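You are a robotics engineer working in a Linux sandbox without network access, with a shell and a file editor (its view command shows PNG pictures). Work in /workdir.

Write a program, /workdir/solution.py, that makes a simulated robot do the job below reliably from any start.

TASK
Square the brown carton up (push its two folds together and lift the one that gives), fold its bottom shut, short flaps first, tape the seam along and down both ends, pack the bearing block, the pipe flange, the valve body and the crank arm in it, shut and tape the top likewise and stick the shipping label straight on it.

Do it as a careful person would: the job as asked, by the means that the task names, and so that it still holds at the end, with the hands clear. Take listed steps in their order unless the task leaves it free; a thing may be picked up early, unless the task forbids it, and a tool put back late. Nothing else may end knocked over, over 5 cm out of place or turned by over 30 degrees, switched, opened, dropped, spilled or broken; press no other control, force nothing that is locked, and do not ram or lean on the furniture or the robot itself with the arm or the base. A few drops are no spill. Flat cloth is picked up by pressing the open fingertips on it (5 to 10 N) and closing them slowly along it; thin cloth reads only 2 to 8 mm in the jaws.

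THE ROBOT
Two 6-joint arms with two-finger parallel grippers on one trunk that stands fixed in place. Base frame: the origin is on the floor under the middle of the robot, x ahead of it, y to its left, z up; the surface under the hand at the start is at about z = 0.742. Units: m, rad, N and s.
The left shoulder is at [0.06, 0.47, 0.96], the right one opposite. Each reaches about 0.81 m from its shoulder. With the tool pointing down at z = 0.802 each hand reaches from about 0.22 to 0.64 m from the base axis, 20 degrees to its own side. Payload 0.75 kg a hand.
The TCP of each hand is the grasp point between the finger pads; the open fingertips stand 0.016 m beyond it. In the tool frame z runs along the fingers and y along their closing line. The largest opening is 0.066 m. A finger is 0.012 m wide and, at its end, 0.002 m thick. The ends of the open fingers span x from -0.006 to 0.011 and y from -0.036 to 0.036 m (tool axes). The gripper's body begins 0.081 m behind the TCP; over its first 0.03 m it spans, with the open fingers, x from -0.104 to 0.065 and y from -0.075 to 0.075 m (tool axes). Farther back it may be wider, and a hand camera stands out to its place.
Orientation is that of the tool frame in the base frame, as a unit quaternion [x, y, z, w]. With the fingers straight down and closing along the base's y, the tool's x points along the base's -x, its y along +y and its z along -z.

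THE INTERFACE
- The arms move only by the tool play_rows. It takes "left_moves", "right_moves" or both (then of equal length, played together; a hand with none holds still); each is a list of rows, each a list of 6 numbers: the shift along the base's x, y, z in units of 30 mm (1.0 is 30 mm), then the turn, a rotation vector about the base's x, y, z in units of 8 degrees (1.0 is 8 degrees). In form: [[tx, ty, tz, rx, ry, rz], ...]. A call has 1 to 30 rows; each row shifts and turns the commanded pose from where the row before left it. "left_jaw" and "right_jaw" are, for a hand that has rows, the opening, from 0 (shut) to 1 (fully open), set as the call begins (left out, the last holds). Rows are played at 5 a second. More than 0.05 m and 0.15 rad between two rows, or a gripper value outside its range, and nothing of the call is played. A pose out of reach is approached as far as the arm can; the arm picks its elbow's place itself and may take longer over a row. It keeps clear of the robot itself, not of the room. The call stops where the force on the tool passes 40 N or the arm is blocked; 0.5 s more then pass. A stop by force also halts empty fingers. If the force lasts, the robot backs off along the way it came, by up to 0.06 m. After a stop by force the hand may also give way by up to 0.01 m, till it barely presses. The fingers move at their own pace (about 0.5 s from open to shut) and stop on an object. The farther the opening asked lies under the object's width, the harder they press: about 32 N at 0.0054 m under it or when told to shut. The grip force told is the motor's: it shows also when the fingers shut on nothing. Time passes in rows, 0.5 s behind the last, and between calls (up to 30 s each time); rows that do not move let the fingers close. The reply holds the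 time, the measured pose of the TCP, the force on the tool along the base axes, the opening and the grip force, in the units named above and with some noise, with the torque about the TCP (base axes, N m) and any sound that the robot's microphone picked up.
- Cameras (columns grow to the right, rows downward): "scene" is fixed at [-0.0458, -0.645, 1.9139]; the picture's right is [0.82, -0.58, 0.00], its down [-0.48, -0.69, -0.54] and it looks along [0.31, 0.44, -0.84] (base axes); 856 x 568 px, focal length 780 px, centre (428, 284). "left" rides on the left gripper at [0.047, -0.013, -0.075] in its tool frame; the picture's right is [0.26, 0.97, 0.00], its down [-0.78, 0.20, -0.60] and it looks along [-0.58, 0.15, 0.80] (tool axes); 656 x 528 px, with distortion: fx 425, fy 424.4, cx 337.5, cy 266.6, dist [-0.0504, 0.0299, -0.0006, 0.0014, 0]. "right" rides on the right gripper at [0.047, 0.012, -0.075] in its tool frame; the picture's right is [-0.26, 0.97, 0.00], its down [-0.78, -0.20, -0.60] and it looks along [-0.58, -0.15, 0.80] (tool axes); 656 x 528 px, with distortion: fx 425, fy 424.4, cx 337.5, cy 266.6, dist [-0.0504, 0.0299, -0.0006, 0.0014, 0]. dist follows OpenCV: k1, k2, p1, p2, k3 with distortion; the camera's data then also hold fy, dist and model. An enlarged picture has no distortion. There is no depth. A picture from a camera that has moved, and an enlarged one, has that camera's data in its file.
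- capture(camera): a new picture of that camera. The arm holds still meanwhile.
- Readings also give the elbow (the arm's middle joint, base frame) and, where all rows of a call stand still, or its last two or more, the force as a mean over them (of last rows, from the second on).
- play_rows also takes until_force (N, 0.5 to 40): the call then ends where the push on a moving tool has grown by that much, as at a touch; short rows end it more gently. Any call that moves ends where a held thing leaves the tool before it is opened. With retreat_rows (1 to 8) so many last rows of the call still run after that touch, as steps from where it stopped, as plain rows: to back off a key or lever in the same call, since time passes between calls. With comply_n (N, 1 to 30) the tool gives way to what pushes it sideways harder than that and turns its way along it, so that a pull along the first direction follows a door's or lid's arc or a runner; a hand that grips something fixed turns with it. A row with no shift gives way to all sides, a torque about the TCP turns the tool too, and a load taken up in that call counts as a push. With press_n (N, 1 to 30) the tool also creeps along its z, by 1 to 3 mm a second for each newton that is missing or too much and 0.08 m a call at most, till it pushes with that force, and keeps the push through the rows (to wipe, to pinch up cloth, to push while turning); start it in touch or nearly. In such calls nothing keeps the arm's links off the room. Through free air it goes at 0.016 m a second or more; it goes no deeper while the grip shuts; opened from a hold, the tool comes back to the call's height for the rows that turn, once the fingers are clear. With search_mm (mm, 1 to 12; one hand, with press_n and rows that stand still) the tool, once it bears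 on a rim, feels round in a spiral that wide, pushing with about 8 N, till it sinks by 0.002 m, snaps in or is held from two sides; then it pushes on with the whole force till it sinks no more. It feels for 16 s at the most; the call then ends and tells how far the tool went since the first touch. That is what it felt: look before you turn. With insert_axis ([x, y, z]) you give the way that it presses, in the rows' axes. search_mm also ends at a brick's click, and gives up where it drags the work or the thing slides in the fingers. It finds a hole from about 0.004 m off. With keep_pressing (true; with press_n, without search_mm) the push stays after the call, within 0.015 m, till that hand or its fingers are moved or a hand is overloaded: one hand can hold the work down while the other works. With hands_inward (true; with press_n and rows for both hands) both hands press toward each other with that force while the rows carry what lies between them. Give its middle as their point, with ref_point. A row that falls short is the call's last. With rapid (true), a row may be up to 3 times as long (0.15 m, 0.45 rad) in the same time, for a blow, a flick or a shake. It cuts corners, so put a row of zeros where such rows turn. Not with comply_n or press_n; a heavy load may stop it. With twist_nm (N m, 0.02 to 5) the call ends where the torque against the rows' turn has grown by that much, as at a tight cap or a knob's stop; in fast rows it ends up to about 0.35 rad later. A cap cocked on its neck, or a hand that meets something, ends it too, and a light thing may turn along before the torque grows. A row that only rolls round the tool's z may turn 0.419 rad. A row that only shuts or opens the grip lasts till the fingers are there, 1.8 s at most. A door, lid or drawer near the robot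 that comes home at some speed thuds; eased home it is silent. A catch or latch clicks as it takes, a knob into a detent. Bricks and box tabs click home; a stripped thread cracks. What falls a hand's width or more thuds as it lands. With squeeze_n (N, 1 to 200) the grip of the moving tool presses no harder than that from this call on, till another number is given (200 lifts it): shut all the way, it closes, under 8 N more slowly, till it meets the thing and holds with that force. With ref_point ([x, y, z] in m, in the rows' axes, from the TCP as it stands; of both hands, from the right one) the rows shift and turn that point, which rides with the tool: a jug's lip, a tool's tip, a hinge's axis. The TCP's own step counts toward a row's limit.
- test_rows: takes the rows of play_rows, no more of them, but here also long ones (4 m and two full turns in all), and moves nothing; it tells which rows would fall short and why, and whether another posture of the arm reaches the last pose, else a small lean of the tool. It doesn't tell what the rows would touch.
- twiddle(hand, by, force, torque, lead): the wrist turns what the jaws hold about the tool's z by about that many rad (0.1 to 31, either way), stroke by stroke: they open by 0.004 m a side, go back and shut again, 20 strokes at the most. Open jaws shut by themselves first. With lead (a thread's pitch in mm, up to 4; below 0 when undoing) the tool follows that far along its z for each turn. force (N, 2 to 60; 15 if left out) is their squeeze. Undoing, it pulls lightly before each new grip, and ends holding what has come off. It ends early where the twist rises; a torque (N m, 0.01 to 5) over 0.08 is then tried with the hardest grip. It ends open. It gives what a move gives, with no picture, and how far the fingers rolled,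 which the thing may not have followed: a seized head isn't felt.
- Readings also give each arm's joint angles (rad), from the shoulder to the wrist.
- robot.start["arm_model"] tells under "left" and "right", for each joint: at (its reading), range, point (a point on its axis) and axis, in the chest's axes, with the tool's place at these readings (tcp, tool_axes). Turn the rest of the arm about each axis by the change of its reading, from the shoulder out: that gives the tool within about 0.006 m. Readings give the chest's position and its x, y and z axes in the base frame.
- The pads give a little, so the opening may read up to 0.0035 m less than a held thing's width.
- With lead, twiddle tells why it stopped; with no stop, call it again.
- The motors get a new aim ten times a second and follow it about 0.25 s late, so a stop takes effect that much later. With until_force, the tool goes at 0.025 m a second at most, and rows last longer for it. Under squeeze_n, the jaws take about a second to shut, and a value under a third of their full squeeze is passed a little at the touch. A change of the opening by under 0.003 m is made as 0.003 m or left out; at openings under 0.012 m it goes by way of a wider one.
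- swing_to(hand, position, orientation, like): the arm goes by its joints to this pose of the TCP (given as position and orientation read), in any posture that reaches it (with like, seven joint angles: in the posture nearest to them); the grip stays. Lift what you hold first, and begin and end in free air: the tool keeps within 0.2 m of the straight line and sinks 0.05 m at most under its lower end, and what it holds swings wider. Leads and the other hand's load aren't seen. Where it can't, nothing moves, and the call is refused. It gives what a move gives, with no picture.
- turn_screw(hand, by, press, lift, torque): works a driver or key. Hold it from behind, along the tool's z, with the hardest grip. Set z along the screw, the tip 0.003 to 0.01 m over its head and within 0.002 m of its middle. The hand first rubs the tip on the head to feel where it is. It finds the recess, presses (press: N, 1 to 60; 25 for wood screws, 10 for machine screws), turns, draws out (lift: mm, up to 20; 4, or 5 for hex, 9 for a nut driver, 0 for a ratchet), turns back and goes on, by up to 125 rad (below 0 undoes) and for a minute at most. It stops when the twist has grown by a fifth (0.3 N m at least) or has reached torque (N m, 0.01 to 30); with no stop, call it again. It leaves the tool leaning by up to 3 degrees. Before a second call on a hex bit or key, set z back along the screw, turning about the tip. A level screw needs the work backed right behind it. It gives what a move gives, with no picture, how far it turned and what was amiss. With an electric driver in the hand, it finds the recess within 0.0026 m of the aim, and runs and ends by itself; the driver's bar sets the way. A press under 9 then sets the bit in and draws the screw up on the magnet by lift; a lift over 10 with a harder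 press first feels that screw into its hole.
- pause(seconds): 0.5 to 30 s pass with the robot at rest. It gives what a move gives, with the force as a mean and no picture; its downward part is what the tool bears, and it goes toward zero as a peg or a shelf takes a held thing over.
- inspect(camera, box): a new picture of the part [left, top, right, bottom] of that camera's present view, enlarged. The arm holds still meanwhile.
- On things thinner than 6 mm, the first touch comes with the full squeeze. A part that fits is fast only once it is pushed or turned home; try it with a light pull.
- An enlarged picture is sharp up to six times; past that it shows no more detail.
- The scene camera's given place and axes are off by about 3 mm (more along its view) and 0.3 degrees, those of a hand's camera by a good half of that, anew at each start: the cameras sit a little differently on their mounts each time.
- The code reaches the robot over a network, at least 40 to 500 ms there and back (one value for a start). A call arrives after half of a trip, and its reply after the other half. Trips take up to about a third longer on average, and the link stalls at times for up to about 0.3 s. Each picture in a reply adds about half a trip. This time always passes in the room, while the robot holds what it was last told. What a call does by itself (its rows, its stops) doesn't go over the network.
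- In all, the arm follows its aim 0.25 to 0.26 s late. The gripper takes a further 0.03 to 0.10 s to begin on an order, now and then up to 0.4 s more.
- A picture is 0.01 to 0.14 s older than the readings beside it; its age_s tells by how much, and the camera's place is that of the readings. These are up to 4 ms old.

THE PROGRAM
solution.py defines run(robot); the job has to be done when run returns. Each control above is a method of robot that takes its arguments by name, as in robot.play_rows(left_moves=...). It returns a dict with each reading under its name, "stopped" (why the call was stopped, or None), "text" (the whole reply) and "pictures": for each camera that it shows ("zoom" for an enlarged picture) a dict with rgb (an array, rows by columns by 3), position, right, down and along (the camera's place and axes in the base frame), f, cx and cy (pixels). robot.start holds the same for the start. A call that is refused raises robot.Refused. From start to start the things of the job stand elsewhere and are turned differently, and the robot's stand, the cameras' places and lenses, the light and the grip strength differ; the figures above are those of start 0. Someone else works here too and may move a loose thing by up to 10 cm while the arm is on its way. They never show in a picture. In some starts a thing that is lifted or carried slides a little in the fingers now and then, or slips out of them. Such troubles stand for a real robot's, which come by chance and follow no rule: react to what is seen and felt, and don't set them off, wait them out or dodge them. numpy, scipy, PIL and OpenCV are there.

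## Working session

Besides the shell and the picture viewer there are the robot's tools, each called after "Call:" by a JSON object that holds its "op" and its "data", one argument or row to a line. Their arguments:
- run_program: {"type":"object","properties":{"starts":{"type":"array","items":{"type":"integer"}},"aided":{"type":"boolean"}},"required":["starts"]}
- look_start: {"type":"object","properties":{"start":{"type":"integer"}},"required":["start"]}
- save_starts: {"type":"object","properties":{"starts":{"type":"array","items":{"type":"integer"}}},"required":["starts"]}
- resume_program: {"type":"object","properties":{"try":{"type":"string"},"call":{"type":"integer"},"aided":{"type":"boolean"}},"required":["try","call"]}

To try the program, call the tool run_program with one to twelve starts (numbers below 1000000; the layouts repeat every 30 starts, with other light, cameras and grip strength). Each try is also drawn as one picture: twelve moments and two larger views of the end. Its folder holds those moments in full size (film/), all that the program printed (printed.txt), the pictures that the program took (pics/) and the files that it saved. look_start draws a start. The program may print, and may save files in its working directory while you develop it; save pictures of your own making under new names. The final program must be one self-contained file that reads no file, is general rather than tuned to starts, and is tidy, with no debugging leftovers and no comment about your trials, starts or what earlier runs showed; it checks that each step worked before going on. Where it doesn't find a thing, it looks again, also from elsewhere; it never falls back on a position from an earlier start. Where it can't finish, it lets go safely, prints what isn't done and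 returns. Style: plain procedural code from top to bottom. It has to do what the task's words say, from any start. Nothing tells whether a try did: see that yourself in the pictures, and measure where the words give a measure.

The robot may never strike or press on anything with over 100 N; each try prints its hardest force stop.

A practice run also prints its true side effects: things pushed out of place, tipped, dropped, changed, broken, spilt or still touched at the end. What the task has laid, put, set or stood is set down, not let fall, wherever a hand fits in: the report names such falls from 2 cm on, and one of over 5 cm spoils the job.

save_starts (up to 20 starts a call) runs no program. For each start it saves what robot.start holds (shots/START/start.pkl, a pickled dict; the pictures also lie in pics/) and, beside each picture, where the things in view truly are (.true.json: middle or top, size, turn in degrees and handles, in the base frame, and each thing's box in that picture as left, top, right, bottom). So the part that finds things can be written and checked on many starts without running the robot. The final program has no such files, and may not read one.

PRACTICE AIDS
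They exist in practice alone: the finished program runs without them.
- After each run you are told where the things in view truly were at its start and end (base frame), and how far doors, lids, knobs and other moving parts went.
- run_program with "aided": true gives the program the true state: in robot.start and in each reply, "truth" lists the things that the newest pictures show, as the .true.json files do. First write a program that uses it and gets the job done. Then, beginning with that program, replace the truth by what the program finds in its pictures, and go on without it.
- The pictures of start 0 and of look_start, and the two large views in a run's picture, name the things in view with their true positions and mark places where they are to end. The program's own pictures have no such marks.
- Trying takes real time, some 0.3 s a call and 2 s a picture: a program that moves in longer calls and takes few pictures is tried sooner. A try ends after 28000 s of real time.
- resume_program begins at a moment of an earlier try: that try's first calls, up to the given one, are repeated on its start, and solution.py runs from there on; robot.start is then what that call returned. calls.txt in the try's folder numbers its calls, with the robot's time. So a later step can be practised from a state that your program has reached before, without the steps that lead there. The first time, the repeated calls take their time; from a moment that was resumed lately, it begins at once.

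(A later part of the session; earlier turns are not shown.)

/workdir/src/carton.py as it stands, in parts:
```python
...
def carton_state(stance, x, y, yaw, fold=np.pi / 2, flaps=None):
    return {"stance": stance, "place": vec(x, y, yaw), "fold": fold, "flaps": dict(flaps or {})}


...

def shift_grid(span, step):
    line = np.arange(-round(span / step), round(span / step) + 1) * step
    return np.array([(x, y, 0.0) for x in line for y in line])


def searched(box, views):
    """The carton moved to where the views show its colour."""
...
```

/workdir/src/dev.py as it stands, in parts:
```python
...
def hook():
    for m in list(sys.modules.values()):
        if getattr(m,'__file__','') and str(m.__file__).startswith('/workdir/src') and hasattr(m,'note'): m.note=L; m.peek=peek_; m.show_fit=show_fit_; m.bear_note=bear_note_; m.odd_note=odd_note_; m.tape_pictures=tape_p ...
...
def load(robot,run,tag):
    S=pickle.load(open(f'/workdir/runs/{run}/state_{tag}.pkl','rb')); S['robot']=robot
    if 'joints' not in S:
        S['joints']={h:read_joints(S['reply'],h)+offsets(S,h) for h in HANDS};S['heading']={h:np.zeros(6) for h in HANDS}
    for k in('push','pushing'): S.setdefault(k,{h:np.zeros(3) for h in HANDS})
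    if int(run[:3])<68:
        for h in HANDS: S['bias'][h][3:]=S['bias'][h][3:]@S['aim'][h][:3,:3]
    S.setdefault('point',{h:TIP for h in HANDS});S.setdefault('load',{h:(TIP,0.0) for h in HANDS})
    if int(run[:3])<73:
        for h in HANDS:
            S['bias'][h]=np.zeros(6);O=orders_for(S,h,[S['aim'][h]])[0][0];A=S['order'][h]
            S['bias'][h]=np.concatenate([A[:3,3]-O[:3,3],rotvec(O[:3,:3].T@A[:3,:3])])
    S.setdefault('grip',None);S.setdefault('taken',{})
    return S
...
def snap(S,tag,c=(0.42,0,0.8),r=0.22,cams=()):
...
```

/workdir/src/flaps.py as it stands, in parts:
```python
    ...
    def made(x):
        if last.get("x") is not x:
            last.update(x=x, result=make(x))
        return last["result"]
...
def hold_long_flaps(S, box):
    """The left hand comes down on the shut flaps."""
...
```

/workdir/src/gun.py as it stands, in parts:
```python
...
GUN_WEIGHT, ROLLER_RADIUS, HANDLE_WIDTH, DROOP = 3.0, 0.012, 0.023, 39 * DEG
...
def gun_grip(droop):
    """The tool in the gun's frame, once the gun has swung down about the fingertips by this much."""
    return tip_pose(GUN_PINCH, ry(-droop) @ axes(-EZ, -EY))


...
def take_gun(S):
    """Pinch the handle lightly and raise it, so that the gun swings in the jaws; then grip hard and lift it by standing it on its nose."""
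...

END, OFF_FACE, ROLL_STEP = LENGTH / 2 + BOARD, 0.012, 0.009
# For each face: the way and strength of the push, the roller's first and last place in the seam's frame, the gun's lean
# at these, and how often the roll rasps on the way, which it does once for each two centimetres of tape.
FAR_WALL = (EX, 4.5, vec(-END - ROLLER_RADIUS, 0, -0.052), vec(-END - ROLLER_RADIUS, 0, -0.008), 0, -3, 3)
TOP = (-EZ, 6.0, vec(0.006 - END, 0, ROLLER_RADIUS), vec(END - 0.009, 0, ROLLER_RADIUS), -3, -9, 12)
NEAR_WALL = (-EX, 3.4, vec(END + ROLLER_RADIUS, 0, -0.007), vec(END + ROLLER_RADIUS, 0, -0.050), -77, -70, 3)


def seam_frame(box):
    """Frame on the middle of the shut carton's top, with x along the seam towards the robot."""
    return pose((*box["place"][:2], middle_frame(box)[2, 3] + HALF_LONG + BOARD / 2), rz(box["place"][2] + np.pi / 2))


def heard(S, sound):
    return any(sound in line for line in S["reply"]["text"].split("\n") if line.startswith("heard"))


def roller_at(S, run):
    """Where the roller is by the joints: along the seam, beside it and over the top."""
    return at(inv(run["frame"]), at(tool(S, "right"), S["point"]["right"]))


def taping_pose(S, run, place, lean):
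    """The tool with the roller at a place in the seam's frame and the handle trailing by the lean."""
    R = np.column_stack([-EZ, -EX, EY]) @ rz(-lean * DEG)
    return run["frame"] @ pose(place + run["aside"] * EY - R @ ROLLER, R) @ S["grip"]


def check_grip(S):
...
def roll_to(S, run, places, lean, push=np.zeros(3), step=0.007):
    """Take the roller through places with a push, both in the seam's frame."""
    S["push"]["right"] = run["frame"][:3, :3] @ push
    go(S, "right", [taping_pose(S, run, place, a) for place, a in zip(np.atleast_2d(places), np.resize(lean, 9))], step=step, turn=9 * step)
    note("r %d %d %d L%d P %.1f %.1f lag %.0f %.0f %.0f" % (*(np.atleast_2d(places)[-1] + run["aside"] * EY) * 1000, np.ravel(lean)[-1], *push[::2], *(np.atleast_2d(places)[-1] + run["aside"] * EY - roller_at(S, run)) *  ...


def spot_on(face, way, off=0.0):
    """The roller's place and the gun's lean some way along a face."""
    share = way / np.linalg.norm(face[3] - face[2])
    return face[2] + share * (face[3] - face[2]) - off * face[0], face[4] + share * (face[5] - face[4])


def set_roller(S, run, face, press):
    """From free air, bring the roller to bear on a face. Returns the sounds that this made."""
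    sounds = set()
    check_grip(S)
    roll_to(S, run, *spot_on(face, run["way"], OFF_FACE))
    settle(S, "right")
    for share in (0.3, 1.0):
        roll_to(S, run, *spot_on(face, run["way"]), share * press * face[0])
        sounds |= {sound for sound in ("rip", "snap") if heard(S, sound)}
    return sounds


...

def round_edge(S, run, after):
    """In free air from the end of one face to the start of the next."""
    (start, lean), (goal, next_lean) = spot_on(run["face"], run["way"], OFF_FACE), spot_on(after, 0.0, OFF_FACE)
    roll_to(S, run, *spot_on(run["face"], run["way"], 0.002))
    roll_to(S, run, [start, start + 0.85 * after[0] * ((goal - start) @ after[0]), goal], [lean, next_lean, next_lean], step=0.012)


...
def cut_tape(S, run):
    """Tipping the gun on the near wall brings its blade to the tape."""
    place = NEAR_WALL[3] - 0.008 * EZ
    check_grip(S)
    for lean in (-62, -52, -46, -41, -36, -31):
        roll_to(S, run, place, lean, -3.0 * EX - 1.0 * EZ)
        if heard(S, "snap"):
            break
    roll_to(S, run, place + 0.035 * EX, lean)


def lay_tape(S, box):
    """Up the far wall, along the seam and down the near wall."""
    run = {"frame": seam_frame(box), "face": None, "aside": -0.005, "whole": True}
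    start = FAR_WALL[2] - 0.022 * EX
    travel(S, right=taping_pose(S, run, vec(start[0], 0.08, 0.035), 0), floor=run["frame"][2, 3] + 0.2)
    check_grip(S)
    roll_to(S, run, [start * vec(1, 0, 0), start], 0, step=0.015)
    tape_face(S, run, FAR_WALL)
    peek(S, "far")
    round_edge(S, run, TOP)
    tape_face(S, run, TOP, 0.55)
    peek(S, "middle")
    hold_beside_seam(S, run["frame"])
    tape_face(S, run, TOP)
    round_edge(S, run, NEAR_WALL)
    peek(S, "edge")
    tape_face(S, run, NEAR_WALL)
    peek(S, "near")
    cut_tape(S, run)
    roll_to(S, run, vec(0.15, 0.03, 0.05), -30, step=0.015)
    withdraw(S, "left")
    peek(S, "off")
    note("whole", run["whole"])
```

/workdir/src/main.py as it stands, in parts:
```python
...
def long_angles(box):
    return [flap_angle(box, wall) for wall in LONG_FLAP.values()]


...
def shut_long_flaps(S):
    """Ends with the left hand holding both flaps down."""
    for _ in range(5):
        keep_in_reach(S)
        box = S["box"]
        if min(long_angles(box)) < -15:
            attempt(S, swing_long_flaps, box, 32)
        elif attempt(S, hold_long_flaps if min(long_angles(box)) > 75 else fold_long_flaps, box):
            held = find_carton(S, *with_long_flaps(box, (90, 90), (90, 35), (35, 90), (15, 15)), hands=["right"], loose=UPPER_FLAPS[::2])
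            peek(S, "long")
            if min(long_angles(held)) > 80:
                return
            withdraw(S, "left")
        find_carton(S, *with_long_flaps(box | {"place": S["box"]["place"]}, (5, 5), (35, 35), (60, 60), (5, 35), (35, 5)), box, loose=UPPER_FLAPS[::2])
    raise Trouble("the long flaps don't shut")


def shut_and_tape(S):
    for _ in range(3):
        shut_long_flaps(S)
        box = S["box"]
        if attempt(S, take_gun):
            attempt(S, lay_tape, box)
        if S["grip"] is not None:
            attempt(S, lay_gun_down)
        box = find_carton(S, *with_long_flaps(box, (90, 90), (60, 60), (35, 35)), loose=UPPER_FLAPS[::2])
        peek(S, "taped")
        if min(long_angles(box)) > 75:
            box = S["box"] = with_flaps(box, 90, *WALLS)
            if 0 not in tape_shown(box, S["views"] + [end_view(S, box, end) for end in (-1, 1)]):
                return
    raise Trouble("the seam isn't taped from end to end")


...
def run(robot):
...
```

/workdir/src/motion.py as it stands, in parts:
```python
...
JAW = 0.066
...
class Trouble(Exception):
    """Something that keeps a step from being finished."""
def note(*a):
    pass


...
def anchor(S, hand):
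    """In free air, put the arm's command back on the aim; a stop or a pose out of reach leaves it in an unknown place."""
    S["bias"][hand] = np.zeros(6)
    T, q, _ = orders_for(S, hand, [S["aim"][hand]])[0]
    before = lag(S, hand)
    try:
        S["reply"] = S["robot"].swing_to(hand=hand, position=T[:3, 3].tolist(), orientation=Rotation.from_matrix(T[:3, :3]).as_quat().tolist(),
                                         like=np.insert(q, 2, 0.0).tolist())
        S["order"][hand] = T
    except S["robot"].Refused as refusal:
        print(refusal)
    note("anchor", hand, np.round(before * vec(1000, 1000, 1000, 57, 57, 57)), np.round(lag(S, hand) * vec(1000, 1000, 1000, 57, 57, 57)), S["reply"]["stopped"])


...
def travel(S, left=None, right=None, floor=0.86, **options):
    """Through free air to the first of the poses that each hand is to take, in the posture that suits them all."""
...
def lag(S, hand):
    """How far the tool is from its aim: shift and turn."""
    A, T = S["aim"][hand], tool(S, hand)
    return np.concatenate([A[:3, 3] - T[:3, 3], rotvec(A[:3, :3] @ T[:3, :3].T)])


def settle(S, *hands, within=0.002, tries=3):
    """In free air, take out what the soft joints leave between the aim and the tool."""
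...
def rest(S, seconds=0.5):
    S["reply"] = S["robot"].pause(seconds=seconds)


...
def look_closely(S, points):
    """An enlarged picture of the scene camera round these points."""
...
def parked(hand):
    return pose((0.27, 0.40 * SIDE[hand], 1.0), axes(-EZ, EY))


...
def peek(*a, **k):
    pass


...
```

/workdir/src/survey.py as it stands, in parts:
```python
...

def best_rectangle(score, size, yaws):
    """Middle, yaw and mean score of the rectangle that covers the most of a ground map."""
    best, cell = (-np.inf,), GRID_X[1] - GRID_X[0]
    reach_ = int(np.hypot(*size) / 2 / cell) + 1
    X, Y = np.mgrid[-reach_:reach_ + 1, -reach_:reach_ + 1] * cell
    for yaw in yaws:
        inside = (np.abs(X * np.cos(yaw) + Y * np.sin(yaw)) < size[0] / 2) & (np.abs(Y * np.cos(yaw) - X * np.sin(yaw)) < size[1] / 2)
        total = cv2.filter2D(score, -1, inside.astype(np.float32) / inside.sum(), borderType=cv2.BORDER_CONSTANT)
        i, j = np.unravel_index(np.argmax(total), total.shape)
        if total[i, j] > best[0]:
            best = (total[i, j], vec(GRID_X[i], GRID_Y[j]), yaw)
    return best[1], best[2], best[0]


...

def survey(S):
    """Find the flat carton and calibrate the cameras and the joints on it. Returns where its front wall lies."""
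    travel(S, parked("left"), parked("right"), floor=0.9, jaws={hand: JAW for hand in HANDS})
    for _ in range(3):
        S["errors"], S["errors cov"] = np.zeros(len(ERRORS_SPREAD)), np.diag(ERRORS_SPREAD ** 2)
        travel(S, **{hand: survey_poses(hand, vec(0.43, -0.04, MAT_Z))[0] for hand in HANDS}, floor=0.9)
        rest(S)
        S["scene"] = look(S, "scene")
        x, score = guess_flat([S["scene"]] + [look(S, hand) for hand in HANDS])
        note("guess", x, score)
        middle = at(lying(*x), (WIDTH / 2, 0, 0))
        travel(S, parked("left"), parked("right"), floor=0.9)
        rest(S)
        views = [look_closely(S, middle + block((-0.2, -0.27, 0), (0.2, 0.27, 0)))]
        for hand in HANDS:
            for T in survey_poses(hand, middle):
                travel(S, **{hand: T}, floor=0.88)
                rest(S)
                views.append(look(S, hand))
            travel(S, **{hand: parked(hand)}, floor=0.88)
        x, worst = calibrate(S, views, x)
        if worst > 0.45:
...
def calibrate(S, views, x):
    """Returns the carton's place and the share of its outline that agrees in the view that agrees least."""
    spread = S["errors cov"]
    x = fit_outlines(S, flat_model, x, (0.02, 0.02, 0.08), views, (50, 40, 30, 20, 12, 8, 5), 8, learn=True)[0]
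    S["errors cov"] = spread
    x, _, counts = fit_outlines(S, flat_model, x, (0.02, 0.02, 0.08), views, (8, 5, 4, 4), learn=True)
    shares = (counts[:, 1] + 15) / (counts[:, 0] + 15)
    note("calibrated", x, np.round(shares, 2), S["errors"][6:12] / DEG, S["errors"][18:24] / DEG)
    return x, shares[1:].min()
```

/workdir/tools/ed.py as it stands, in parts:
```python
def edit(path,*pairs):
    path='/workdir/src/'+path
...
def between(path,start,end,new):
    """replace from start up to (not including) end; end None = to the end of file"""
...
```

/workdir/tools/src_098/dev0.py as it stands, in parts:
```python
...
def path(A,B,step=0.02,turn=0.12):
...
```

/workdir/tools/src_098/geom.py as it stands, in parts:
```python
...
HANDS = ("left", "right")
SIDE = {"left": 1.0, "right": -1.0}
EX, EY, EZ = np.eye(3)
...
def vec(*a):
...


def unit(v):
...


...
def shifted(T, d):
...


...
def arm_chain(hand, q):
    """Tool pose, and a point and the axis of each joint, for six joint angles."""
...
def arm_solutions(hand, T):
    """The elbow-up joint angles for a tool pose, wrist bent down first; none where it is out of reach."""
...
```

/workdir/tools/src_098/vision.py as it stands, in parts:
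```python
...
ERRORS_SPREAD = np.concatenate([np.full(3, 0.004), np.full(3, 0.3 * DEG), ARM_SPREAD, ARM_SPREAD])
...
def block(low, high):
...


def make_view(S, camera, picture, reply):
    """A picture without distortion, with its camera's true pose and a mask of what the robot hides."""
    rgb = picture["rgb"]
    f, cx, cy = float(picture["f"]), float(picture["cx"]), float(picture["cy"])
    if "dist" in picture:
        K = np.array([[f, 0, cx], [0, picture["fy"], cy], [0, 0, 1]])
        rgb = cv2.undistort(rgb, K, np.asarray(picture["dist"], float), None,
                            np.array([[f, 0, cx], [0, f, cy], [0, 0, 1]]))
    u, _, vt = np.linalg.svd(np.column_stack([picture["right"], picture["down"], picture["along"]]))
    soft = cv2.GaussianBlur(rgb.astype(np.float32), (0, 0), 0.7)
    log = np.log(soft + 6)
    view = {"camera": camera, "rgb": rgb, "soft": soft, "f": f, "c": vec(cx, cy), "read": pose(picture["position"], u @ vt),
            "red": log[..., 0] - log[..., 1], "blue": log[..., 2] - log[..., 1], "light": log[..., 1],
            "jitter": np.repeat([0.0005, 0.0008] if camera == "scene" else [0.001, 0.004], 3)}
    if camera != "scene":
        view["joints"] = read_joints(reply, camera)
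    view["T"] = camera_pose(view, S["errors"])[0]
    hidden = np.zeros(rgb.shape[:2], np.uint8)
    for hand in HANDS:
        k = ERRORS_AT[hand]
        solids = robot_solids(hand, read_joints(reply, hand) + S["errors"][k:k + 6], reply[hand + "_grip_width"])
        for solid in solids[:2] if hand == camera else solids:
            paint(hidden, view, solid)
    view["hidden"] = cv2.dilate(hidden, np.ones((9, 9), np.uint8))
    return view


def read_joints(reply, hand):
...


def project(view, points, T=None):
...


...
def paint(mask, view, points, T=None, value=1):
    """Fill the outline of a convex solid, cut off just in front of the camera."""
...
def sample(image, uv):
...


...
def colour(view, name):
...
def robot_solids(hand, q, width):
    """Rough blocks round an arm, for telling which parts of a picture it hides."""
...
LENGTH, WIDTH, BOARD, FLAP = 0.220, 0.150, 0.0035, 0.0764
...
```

```bash
cd /workdir; cat > /tmp/cc.py <<'E'
import sys; sys.path[:0]=['/workdir/src','/workdir/tools']
from vision import *
def v(path):
    rgb=cv2.imread(path)[...,::-1]
    soft=cv2.GaussianBlur(rgb.astype(np.float32),(0,0),0.7);log=np.log(soft+6)
    return dict(rgb=rgb,soft=soft,red=log[...,0]-log[...,1],blue=log[...,2]-log[...,1],light=log[...,1])
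a=v('runs/103_start64/pics/011_zoom.png')
m=(colour(a,'card')*255).astype('u1')
cv2.imwrite('/tmp/o.png',cv2.resize(np.hstack([a['rgb'][...,::-1],cv2.cvtColor(m,cv2.COLOR_GRAY2BGR)]),None,fx=.8,fy=.8))
E
python3 /tmp/cc.py
```

```text
(no output)
```

View /tmp/o.png

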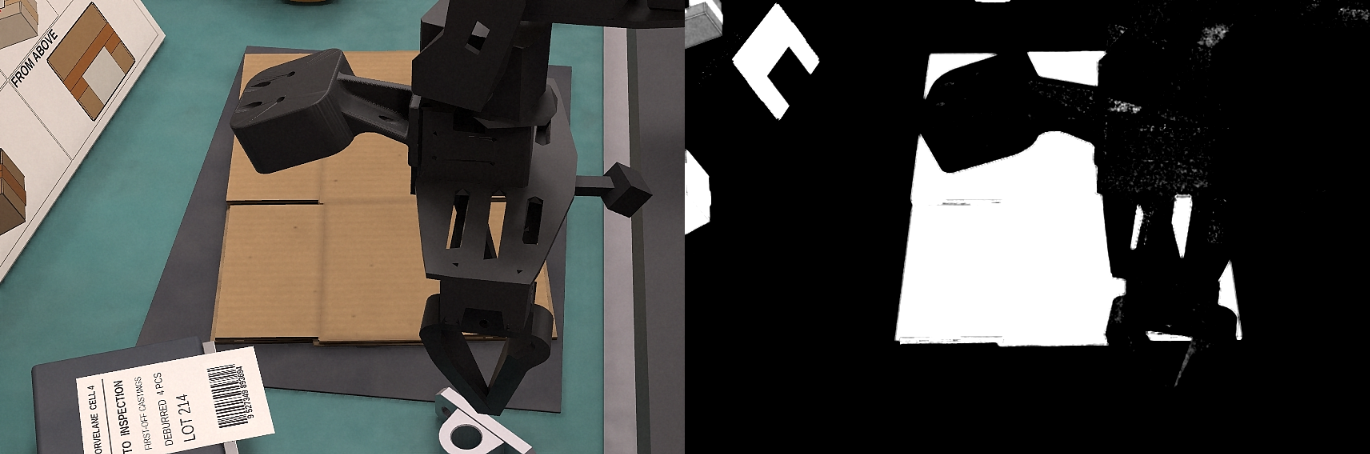

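```bash
cd /workdir; for r in runs/103_start{81,82,62,64} runs/102_start{45,54} runs/100_start{30,32}; do echo $r; grep "^r \|^grip\|^far\|^middle\|^stood\|^edge" $r/log.txt | awk '/^stood/{printf "\n"; f=1} /^far/{f=2; printf " | "; next} /^edge/{f=0} /^grip/{ if(f) printf "[g%.0f] ", $8; next} /^r /{ if (f==1 && ($7>3)) printf "(%s z%s %s y%s%s) ", $3,$4,$10,$14,($NF=="rip"?" R":"") ; if (f==2 && $8<-5 && (++n%6==0)) printf "<%s %s y%s> ", $2,$12,$14; next}' | cut -c1-700; done
```

```text
runs/103_start81

[g38] [g38] (-5 z-52 -17 y1 R) (-5 z-43 -21 y2) (-5 z-34 -21 y1 R) (-5 z-25 -21 y1) (-5 z-16 -21 y0 R)  | [g39] <-62 5 y-1> <-8 6 y-3> <45 6 y-2> 
[g39] [g39] (-5 z-52 -20 y151) (-5 z-43 -24 y151) [g43] (-17 z-48 -22 y139) (-17 z-39 -24 y139 R) (-17 z-31 -24 y139) (-17 z-21 -24 y138) (-16 z-12 -24 y137 R)  | [g45] <-107 6 y144> <-53 7 y139> <0 6 y139> <54 7 y139> 
runs/103_start82

[g42] [g43] (-5 z-52 -15 y-1 R) (-5 z-43 -17 y-3) (-5 z-34 -17 y-3 R) (-6 z-25 -17 y-4) (-5 z-16 -17 y-3 R)  | [g44] <-62 3 y-4> <-8 4 y-4> <45 4 y-4> 
[g40] [g41] (-5 z-52 -17 y148) (-5 z-43 -21 y149) (-5 z-34 -21 y146 R) (-6 z-25 -21 y146) (-6 z-16 -21 y146 R)  | [g43] <-107 4 y152> <-53 4 y149> <0 4 y149> <54 4 y148> 
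runs/103_start62

[g30] [g30] (-5 z-52 -14 y-22) [g30] (-17 z-52 -19 y-34) [g31] (7 z-52 -18 y-8 R) (7 z-43 -22 y-8) (6 z-34 -22 y-13 R) (6 z-25 -23 y-12) (6 z-16 -23 y-13 R)  | [g32] <-62 4 y-5> <-8 4 y-6> <45 4 y-8> 
[g33] [g35] (-5 z-52 -17 y149 R) (-5 z-43 -19 y148) (-4 z-34 -19 y149 R) (-4 z-25 -19 y149) (-4 z-16 -19 y146 R)  | [g37] <-107 6 y153> <-53 5 y151> <0 5 y152> <54 5 y151> 
runs/103_start64

[g50] [g51] (-5 z-52 -10 y5 R) (-5 z-43 -10 y4) (-6 z-34 -10 y4 R) (-8 z-25 -10 y1) (-7 z-16 -10 y-2 R)  | [g50] <-62 5 y-3> <-8 5 y-2> <45 5 y-4> 
runs/102_start45

[g37] [g37] (-5 z-52 -13 y2 R) (-5 z-43 -16 y2) (-5 z-34 -16 y1 R) (-5 z-25 -17 y1) (-5 z-16 -17 y-3 R)  | [g37] <-62 4 y-2> <-8 5 y-0> <45 5 y-0> 
[g39] [g40] (-5 z-52 -13 y159) (-5 z-43 -16 y159) (-5 z-34 -16 y156 R) (-5 z-25 -16 y156) (-5 z-16 -17 y155 R)  | [g41] <-107 4 y150> <-53 4 y152> <0 4 y152> <54 5 y149> 
runs/102_start54

[g40] [g40] (-5 z-52 -17 y-3) (-5 z-43 -19 y-3) (-5 z-34 -19 y-3 R) (-4 z-25 -19 y-3) (-4 z-16 -19 y-4 R)  | [g43] <-62 4 y-4> <-8 4 y-1> <45 3 y-2> 
[g41] [g42] (-5 z-52 -19 y154 R) (-5 z-43 -22 y151) [g46] (-17 z-48 -23 y139) (-17 z-39 -24 y140 R) (-15 z-31 -24 y141) (-14 z-21 -24 y143) (-14 z-12 -24 y144 R)  | [g50] <-107 4 y145> <-53 4 y142> <0 4 y141> <54 4 y141> [g51] <69 5 y137> [g51] <78 5 y163> 
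runs/100_start30

[g37] [g35] (-5 z-52 -16 y-2 R) (-5 z-43 -17 y-5) (-4 z-34 -18 y-6 R) (-4 z-25 -18 y-6) (-3 z-16 -18 y-3 R)  | [g36] <-62 4 y-2> <-8 4 y-4> <45 5 y-2> 
[g37] [g37] (-5 z-52 -18 y148 R) (-5 z-43 -21 y148) (-4 z-34 -21 y147 R) (-2 z-25 -21 y149) (-2 z-16 -21 y149 R)  | [g39] <-107 3 y152> <-53 3 y152> <0 3 y152> <54 4 y151> 
runs/100_start32

[g37] [g38] (-5 z-52 -18 y2 R) (-5 z-43 -20 y-2 R) (-4 z-34 -20 y2) (-5 z-25 -20 y2) (-6 z-16 -19 y2 R)  | [g38] <-62 5 y-7> <-8 5 y-6> <45 4 y-9> 
```

```bash
cd /workdir; cat > /tmp/ke.py <<'E'
import sys; sys.path[:0]=['/workdir/src','/workdir/tools']
from main import *
for stance,y in(('bottom up',-.06),('upright',-.02)):
  for x in(.36,.42):
    box=carton_state(stance,x,y,62*DEG)
    for droop in(33,40,50):
        S={'grip':gun_grip(droop*DEG)};run={'frame':seam_frame(box),'aside':0}
        out=[]
        for face in(FAR_WALL,TOP,NEAR_WALL):
            T=taping_pose(S,run,*spot_on(face,0.02));q=arm_solutions('right',T)[0]
            m,p,d=arm_chain('right',q);J=np.cross(d,at(m,at(inv(S['grip']),ROLLER))-p)
            C=J.T@(J/STIFFNESS[:,None]);C=run['frame'][:3,:3].T@C@run['frame'][:3,:3]
            fr=np.abs(J@(run['frame'][:3,:3]@face[0]))@STICKING
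            out.append((np.round(C@face[0]*1000,1).tolist(),round(fr*1000,1)))
        print(stance,x,droop,out)
E
python3 /tmp/ke.py
```

```text
bottom up 0.36 33 [([11.0, -1.4, -0.3], np.float64(6.3)), ([0.4, 1.6, -2.8], np.float64(9.1)), ([-6.9, 0.8, 1.7], np.float64(5.2))]
bottom up 0.36 40 [([10.5, -1.3, -0.3], np.float64(6.2)), ([0.3, 1.7, -2.7], np.float64(9.0)), ([-6.8, 0.9, 1.6], np.float64(5.0))]
bottom up 0.36 50 [([9.9, -1.3, -0.3], np.float64(6.0)), ([0.3, 1.7, -2.5], np.float64(8.7)), ([-6.5, 0.9, 1.3], np.float64(4.9))]
bottom up 0.42 33 [([11.6, -2.2, -0.3], np.float64(6.5)), ([0.4, 1.5, -3.0], np.float64(9.5)), ([-7.5, 1.3, 1.7], np.float64(5.1))]
bottom up 0.42 40 [([11.2, -2.1, -0.3], np.float64(6.4)), ([0.4, 1.6, -2.9], np.float64(9.4)), ([-7.3, 1.4, 1.6], np.float64(5.0))]
bottom up 0.42 50 [([10.5, -2.1, -0.3], np.float64(6.2)), ([0.3, 1.6, -2.7], np.float64(9.1)), ([-7.1, 1.4, 1.4], np.float64(4.9))]
upright 0.36 33 [([12.0, -1.4, -0.3], np.float64(6.7)), ([0.5, 1.7, -2.8], np.float64(9.3)), ([-7.7, 0.6, 1.6], np.float64(5.9))]
upright 0.36 40 [([11.4, -1.0, -0.5], np.float64(6.7)), ([0.5, 2.0, -2.9], np.float64(9.3)), ([-7.6, 0.7, 1.4], np.float64(5.7))]
upright 0.36 50 [([10.5, -1.0, -0.4], np.float64(6.5)), ([0.4, 2.0, -2.7], np.float64(9.1)), ([-7.2, 0.6, 1.2], np.float64(5.5))]
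upright 0.42 33 [([12.6, -2.1, -0.4], np.float64(7.1)), ([0.5, 1.7, -3.1], np.float64(9.7)), ([-8.3, 1.1, 1.6], np.float64(5.7))]
upright 0.42 40 [([12.1, -1.8, -0.5], np.float64(7.0)), ([0.5, 1.9, -3.1], np.float64(9.7)), ([-8.2, 1.2, 1.5], np.float64(5.6))]
upright 0.42 50 [([11.3, -1.9, -0.5], np.float64(6.8)), ([0.4, 1.9, -2.9], np.float64(9.4)), ([-7.9, 1.2, 1.3], np.float64(5.5))]
```

```bash
cd /workdir; cp -r src tools/src_103
cat > /tmp/e1.py <<'E'
import sys; sys.path.insert(0,'/workdir/tools')
from ed import *
between('/workdir/src/gun.py','END, OFF_FACE, ROLL_STEP','def seam_frame','''END, OFF_FACE, ROLL_STEP = LENGTH / 2 + BOARD, 0.012, 0.009
# For each face: the way and strength of the push, the roller's first and last place in the seam's frame, the gun's lean
# at these, how often the roll rasps on the way, which it does once for each two centimetres of tape, and how far the gun gives.
FAR_WALL = (EX, 2.95, vec(-END - ROLLER_RADIUS, 0, -0.052), vec(-END - ROLLER_RADIUS, 0, -0.008), 0, -3, 3, 0.016)
TOP = (-EZ, 4.3, vec(0.006 - END, 0, ROLLER_RADIUS), vec(END - 0.009, 0, ROLLER_RADIUS), -3, -9, 12, 0.005)
NEAR_WALL = (-EX, 2.95, vec(END + ROLLER_RADIUS, 0, -0.011), vec(END + ROLLER_RADIUS, 0, -0.056), -77, -70, 3, 0.005)


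''')
between('/workdir/src/gun.py','def set_roller','def round_edge','''def bear_on(S, run, face, press, drag=0.0):
    """Bring the roller to its place on the face. The aim follows what the gun gives, so that the push stays as asked.

    Returns how far the roller trails."""
    (place, lean), ahead = spot_on(face, run["way"], -run["depth"]), unit(face[3] - face[2])
    roll_to(S, run, place + run["trim"] * EY, lean, press * face[0] + drag * ahead)
    behind = place + run["aside"] * EY - roller_at(S, run)
    run["depth"] = np.clip(run["depth"] - 0.9 * behind @ face[0], -0.008, face[7] + 0.014)
    run["trim"] = np.clip(run["trim"] + 0.5 * behind[1], -0.012, 0.012)
    return behind @ ahead


def set_roller(S, run, face, press):
    """From free air, bring the roller to bear on a face. Returns the sounds that this made."""
    sounds = set()
    check_grip(S)
    roll_to(S, run, *spot_on(face, run["way"], OFF_FACE))
    settle(S, "right")
    roll_to(S, run, *spot_on(face, run["way"]), 0.4 * press * face[0])
    run.update(trim=0.0, depth=face[7])
    for _ in range(3):
        sounds |= {sound for sound in ("rip", "snap") if heard(S, sound)}
        if "rip" in sounds:
            break
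        bear_on(S, run, face, press)
    return sounds | {sound for sound in ("rip", "snap") if heard(S, sound)}


def roll_on(S, run, face, press, until):
    """Roll while the tape comes off. Returns whether it did so all the way."""
    drag = 0.6 * (face is not TOP)
    while run["way"] < until and run["rasps"] < face[6]:
        run["way"] = min(run["way"] + ROLL_STEP, until)
        behind = bear_on(S, run, face, press, drag)
        drag = np.clip(drag + 90 * behind, -1.0, 4.0)
        if heard(S, "snap") or run["way"] - behind - run["laid"] > 0.033 and not heard(S, "rip"):
            return False
        if heard(S, "rip"):
            run["laid"], run["rasps"] = run["way"] - behind, run["rasps"] + 1
    return run["rasps"] == face[6] or until - run["laid"] < (0.024 if face is TOP else 0.012)


def tape_face(S, run, face, share=1.0):
    """Roll the tape on over a face, or on from where it stopped. Where the roll falls silent, go back and try to one side."""
    aside, bearing = run["aside"], run["face"] is face
    if not bearing:
        run.update(face=face, way=0.0, laid=0.0, rasps=0)
    for shift, more in ((0, 0), (-0.012, 0.2), (0.012, 0.2), (0, 0.7), (-0.024, 0.5), (0.024, 0.5)):
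        if more or not bearing:
            run["aside"] = aside + shift
            sounds = set_roller(S, run, face, face[1] + more)
            if run["rasps"] == 0 and "rip" in sounds:
                run["rasps"] = 1
            elif sounds:
                run["rasps"] = max(run["rasps"] - 1, 1)
        if run["rasps"] > 0 and roll_on(S, run, face, face[1] + more, share * np.linalg.norm(face[3] - face[2])):
            return
        back = min(run["laid"] + 0.003, run["way"])
        roll_to(S, run, *zip(spot_on(face, run["way"], OFF_FACE), spot_on(face, back, OFF_FACE)))
        run["way"] = back
    raise Trouble("the tape doesn't come off the roll")


''')
edit('/workdir/src/gun.py',('''    place = NEAR_WALL[3] - 0.008 * EZ
    check_grip(S)
    for lean in (-62, -52, -46, -41, -36, -31):
        roll_to(S, run, place, lean, -3.0 * EX - 1.0 * EZ)''','''    place = NEAR_WALL[3] - 0.002 * EZ
    check_grip(S)
    for lean in (-62, -52, -46, -41, -36, -31):
        roll_to(S, run, place - run["depth"] * EX, lean, -2.3 * EX - 1.0 * EZ)'''),
 (''', "aside": -0.005, "whole": True}''',''', "aside": -0.003}'''),('''    peek(S, "off")
    note("whole", run["whole"])''','''    peek(S, "off")'''))
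edit('/workdir/src/motion.py',('''    before = lag(S, hand)
    try:''','''    try:'''),('''np.round(before * vec(1000, 1000, 1000, 57, 57, 57)), ''',''))
edit('/workdir/src/survey.py',('''def survey(S):''','''def out_of_sight(S, hand, points):
    """A place to wait at which the arm hides the least of these points from the scene camera."""
    def hidden(T):
        mask = np.zeros_like(S["scene"]["hidden"])
        for solid in robot_solids(hand, arm_solutions(hand, T)[0], JAW):
            paint(mask, S["scene"], solid)
        return sample(mask, project(S["scene"], points)).mean()

    return min((shifted(parked(hand), (x, y * SIDE[hand], 0)) for x, y in ((0, 0), (0, 0.2), (0.2, 0.1), (-0.06, 0.3), (0.2, 0.25))), key=hidden)


def survey(S):'''),('''        travel(S, parked("left"), parked("right"), floor=0.9)
        rest(S)
        views = [look_closely(S, middle + block((-0.2, -0.27, 0), (0.2, 0.27, 0)))]''','''        travel(S, *(out_of_sight(S, hand, middle + shift_grid(0.2, 0.02)) for hand in HANDS), floor=0.9)
        rest(S)
        views = [look_closely(S, middle + block((-0.2, -0.27, 0), (0.2, 0.27, 0)))]'''),
('''def best_rectangle''','''def shift_grid(span, step):
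    line = np.arange(-round(span / step), round(span / step) + 1) * step
    return np.array([(x, y, 0.0) for x in line for y in line])


def best_rectangle'''),
('''    note("calibrated"''','''    if shares[0] < 0.85:
        S["errors"][:6], S["errors cov"][:6, :6] = 0.0, spread[:6, :6]
    note("calibrated"'''))
edit('/workdir/src/carton.py',('''def shift_grid(span, step):
    line = np.arange(-round(span / step), round(span / step) + 1) * step
    return np.array([(x, y, 0.0) for x in line for y in line])


''',''))
edit('/workdir/src/vision.py',('''            "jitter": np.repeat([0.0005, 0.0008] if camera == "scene" else [0.001, 0.004], 3)}
    if camera != "scene":
        view["joints"] = read_joints(reply, camera)''','''            "jitter": np.repeat([0.001, 0.004], 3)}
    if camera == "scene":
        view["jitter"] = np.repeat([0.0005, 0.0008], 3) if S["scene known"] else ERRORS_SPREAD[:6]
    else:
        view["joints"] = read_joints(reply, camera)'''))
edit('/workdir/src/survey.py',('''    if shares[0] < 0.85:
        S["errors"][:6], S["errors cov"][:6, :6] = 0.0, spread[:6, :6]
''','''    S["scene known"] = shares[0] > 0.85
    S["errors"][:6] *= S["scene known"]
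'''),('''        S["errors"], S["errors cov"] = np.zeros(len(ERRORS_SPREAD)), np.diag(ERRORS_SPREAD ** 2)
''','''        S["errors"], S["errors cov"], S["scene known"] = np.zeros(len(ERRORS_SPREAD)), np.diag(ERRORS_SPREAD ** 2), True
'''))
edit('/workdir/src/dev.py',("S.setdefault('grip',None);","S.setdefault('scene known',True);S.setdefault('grip',None);"))
edit('/workdir/src/main.py',('min(long_angles(held)) > 80','min(long_angles(held)) > 70'),('''        if min(long_angles(box)) > 75:
            box = S''','''        if min(long_angles(box)) > 68:
            box = S'''),('min(long_angles(box)) > 75 else','min(long_angles(box)) > 68 else'))
E
python3 /tmp/e1.py; grep "== saved" runs/103_start81/log.txt; cat > solution.py <<'E'
import sys; sys.path[:0]=['/workdir/src','/workdir/tools']
from main import *
from dev import *
import gun
hook()
def run(robot):
    S=load(robot,'103_start81','tape1')
    box=S['box']
    hold_long_flaps(S,box); take_gun(S)
    run = {"frame": seam_frame(box), "face": None, "aside": -0.003}
    start = FAR_WALL[2] - 0.022 * EX
    travel(S, right=taping_pose(S, run, vec(start[0], 0.08, 0.035), 0), floor=run["frame"][2, 3] + 0.2)
    check_grip(S)
    roll_to(S, run, [start * vec(1, 0, 0), start], 0, step=0.015)
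    for face,nxt in((FAR_WALL,TOP),(TOP,None)):
        run.update(face=face,way=0.0)
        set_roller(S,run,face,face[1])
        for k in range(5 if face is FAR_WALL else 8):
            run['way']+=.009; bear_on(S,run,face,face[1],.6)
        if nxt: round_edge(S,run,nxt)
    roll_to(S,run,*spot_on(TOP,run['way'],.02))
    roll_to(S,run,*spot_on(TOP,run['way'],.12))
    snap(S,'end')
E
python3 -c "import solution"
```

```text
== saved seen call 58 t 101.1
== saved square call 116 t 217.6
== saved up call 139 t 254.1
== saved short1 call 171 t 308.1
== saved tape1 call 304 t 508.8
== saved over call 336 t 556.0
== saved open call 373 t 611.9
== saved packed call 512 t 805.5
== saved short2 call 543 t 854.9
== saved tape2 call 721 t 1105.1
== saved label call 823 t 1246.3Traceback (most recent call last):
  File "/tmp/e1.py", line 3, in <module>
    between('/workdir/src/gun.py','END, OFF_FACE, ROLL_STEP','def seam_frame','''END, OFF_FACE, ROLL_STEP = LENGTH / 2 + BOARD, 0.012, 0.009
    ~~~~~~~^^^^^^^^^^^^^^^^^^^^^^^^^^^^^^^^^^^^^^^^^^^^^^^^^^^^^^^^^^^^^^^^^^^^^^^^^^^^^^^^^^^^^^^^^^^^^^^^^^^^^^^^^^^^^^^^^^^^^^^^^^^^^^^^^
    # For each face: the way and strength of the push, the roller's first and last place in the seam's frame, the gun's lean
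    ^^^^^^^^^^^^^^^^^^^^^^^^^^^^^^^^^^^^^^^^^^^^^^^^^^^^^^^^^^^^^^^^^^^^^^^^^^^^^^^^^^^^^^^^^^^^^^^^^^^^^^^^^^^^^^^^^^^^^^^^
    ...<5 lines>...
    
    
    ''')
    ^^^^
  File "/workdir/tools/ed.py", line 11, in between
    s=open(path).read(); assert s.count(start)==1,(path,s.count(start),start)
      ~~~~^^^^^^
FileNotFoundError: [Errno 2] No such file or directory: '/workdir/src//workdir/src/gun.py'
```

```bash
cd /workdir; sed -i "s#'/workdir/src/#'#g" /tmp/e1.py; python3 /tmp/e1.py && python3 -c "import solution"
```

```text
(no output)
```

Call:
{"op": "resume_program", "data": {
  "try": "103_start81",
  "call": 304,
  "aided": true
}}

```text
start 81: the program ran to its end; ended at 584 s after 51 calls; force stops 0; side effects: ct box back bottom is still touched; ct box front bottom is still touched; ct gun is still touched; picture: runs/104_start81/film.png
truly, at the start (base frame, m): brown carton middle [0.503, 0.02, 0.744], turned -105.0 degrees; bearing block middle [0.384, 0.289, 0.754], turned -172.0 degrees; brown carton inside top [0.46, 0.032, 0.82], turned -105.0 degrees; pipe flange middle [0.362, -0.301, 0.756], turned -126.0 degrees; valve body middle [0.484, 0.417, 0.757], turned 72.0 degrees; crank arm middle [0.373, -0.415, 0.752], turned -101.0 degrees; shipping label middle [0.496, 0.261, 0.815], turned -78.0 degrees; brown carton back bottom flap middle [0.378, -0.102, 0.753], turned to 0.0 degrees (shut 90.0, open 0.0); brown carton back wall middle [0.464, -0.124, 0.753], turned to 178.0 degrees (shut 90.0, open 0.0); brown carton front bottom flap middle [0.417, 0.043, 0.744], turned to 0.0 degrees (shut 90.0, open 0.0); brown carton left bottom flap middle [0.43, 0.076, 0.75], turned to 0.0 degrees (shut 90.0,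 open 0.0); brown carton back top flap middle [0.55, -0.147, 0.753], turned to 0.0 degrees (shut 90.0, open 0.0); brown carton left wall middle [0.512, 0.054, 0.75], turned to 2.0 degrees (shut 90.0, open 0.0); brown carton front top flap middle [0.588, -0.003, 0.744], turned to 0.0 degrees (shut 90.0, open 0.0); brown carton left top flap middle [0.594, 0.032, 0.75], turned to 0.0 degrees (shut 90.0, open 0.0); label feeder middle [0.522, 0.267, 0.777], turned -78.0 degrees
truly, at the end (base frame, m): brown carton middle [0.453, 0.0, 0.868], turned 151.0 degrees; bearing block middle [0.384, 0.289, 0.754], turned -172.0 degrees; brown carton inside top [0.415, -0.067, 0.913], turned 151.0 degrees; valve body middle [0.484, 0.417, 0.757], turned 72.0 degrees; crank arm middle [0.373, -0.415, 0.752], turned -101.0 degrees; shipping label middle [0.496, 0.261, 0.815], turned -78.0 degrees; brown carton right bottom flap middle [0.348, -0.031, 0.914], turned to 91.9 degrees (shut 90.0, open 0.0); brown carton right wall middle [0.315, -0.011, 0.868], turned to 87.6 degrees (shut 90.0, open 0.0); brown carton back bottom flap middle [0.391, -0.098, 0.919], turned to 90.4 degrees (shut 90.0, open 0.0); brown carton front bottom flap middle [0.434, -0.034, 0.919], turned to 90.4 degrees (shut 90.0, open 0.0); red tape gun middle [0.474, -0.099, 1.2], turned -36.0 degrees; brown carton back wall middle [0.373, -0.131, 0.868], turned to 92.4 degrees (shut 90.0, open 0.0); brown carton left bottom flap middle [0.478, -0.1, 0.914], turned to 91.0 degrees (shut 90.0, open 0.0); brown carton right top flap middle [0.315, -0.011, 0.783], turned to 0.0 degrees (shut 90.0, open 0.0); brown carton front top flap middle [0.453, 0.001, 0.78], turned to -1.3 degrees (shut 90.0, open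 0.0); brown carton back top flap middle [0.374, -0.129, 0.78], turned to 3.4 degrees (shut 90.0, open 0.0)
truly, parts that move: brown carton back bottom flap turns from 90 (shut) to 0 (open) degrees: 0 at the start, -1.5 to 90.4 on the way, 90.4 at the end; brown carton back wall turns from 90 (shut) to 0 (open) degrees: 178 at the start, 45 to 178 on the way, 92.4 at the end; brown carton front bottom flap turns from 90 (shut) to 0 (open) degrees: 0 at the start, -2.4 to 90.4 on the way, 90.4 at the end; brown carton left bottom flap turns from 90 (shut) to 0 (open) degrees: 0 at the start, 0 to 146 on the way, 91 at the end; brown carton back top flap turns from 90 (shut) to 0 (open) degrees: 0 at the start, -2.3 to 3.5 on the way, 3.4 at the end; brown carton left wall turns from 90 (shut) to 0 (open) degrees: 2 at the start, 2 to 135 on the way, 87.6 at the end; brown carton front top flap turns from 90 (shut) to 0 (open) degrees: 0 at the start, -1.3 to 3 on the way, -1.3 at the end; brown carton left top flap turns from 90 (shut) to 0 (open) degrees: 0 at the start, 0 to 0 on the way, -0 at the end
```

```bash
cd /workdir; cat $(ls -d runs/* | tail -1)/log.txt | cut -c1-110
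```

```text
long plan 0.886 [-45.0, 0.0, 16.6573, -40.6326, 184.4188] [0.0401, 0.006]
spot tape gun [0.5951, -0.4219, -0.2102] 0.8313 1.0
still there tape gun 0.9005 [0.0016, 0.0076]
raise 0.4266
stood [0.453, 0.0, 0.868] 151.0 90 fbf=90 kbf=90 lbf=91 rbf=92
grip [-2.8781, -0.5287, 2.2064] [-0.7613, 0.038, 0.3676] 38.9644 [[-0.3, 326, 113], [-0.9, 342, 119], [0.0, 33
r -147 -3 -52 L0 P 0.0 0.0 lag 1 4 1 [y -5 t90]
grip [-0.6364, -0.1242, 0.1251] [-0.1216, -0.2874, 0.1043] 39.2529 [[0.2, 345, 113], [-0.3, 348, 117], [0.8, 3
r -137 -3 -52 L0 P 0.0 0.0 lag 2 2 2 [y -1 t89]
r -125 -3 -52 L0 P 1.2 0.0 lag -1 0 0 [y -0 t89]
r -109 -3 -52 L0 P 3.0 0.0 lag -2 -2 -0 [y -2 t90] rip
r -108 -3 -43 L0 P 3.0 0.6 lag -2 -3 0 [y -2 t90]
r -105 -5 -34 L-1 P 3.0 0.6 lag -2 -3 1 [y -2 t90] rip
r -104 -5 -25 L-1 P 3.0 0.6 lag -2 -5 1 [y -2 t90]
r -102 -6 -16 L-2 P 3.0 0.6 lag -1 -3 2 [y -4 t90] rip
r -102 -6 -6 L-3 P 3.0 0.6 lag -0 -2 2 [y -3 t90]
r -127 -3 -6 L-3 P 0.0 0.0 lag -1 -1 1 [y -9 t92]
r -107 -3 24 L-3 P 0.0 0.0 lag -1 3 -1 [y -11 t92]
grip [-1.2438, 0.378, -1.6341] [0.0799, -3.5772, -1.3103] 42.8159 [[-3.4, 350, 124], [-3.6, 375, 135], [-3.3, 
r -107 -3 24 L-3 P 0.0 0.0 lag 1 1 1 [y -2 t89]
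r -107 -3 12 L-3 P -0.0 -1.7 lag -0 0 5 [y 1 t88] rip
r -98 -3 7 L-3 P 0.6 -4.3 lag -3 1 0 [y -3 t89] rip
r -89 -2 6 L-3 P 0.6 -4.3 lag -3 0 0 [y -2 t89]
r -80 -2 6 L-3 P 0.6 -4.3 lag -5 -0 -0 [y -1 t89] rip
r -71 -2 6 L-4 P 0.6 -4.3 lag -5 1 -0 [y -2 t89]
r -62 -2 6 L-4 P 0.6 -4.3 lag -5 -0 0 [y -1 t89] rip
r -53 -2 6 L-4 P 0.6 -4.3 lag -4 1 0 [y -2 t89]
r -44 -2 6 L-4 P 0.6 -4.3 lag -5 -0 -0 [y -1 t89] rip
r -35 -2 6 L-5 P 0.6 -4.3 lag -4 -1 0 [y -1 t89]
r -35 -3 32 L-5 P 0.0 0.0 lag -1 2 1 [y -3 t89]
r -35 -3 132 L-5 P 0.0 0.0 lag -3 -1 3 [y -0 t90] snap
end [0.453, 0.0, 0.868] 151.0 90 fbf=90 kbf=90 lbf=91 rbf=92
```

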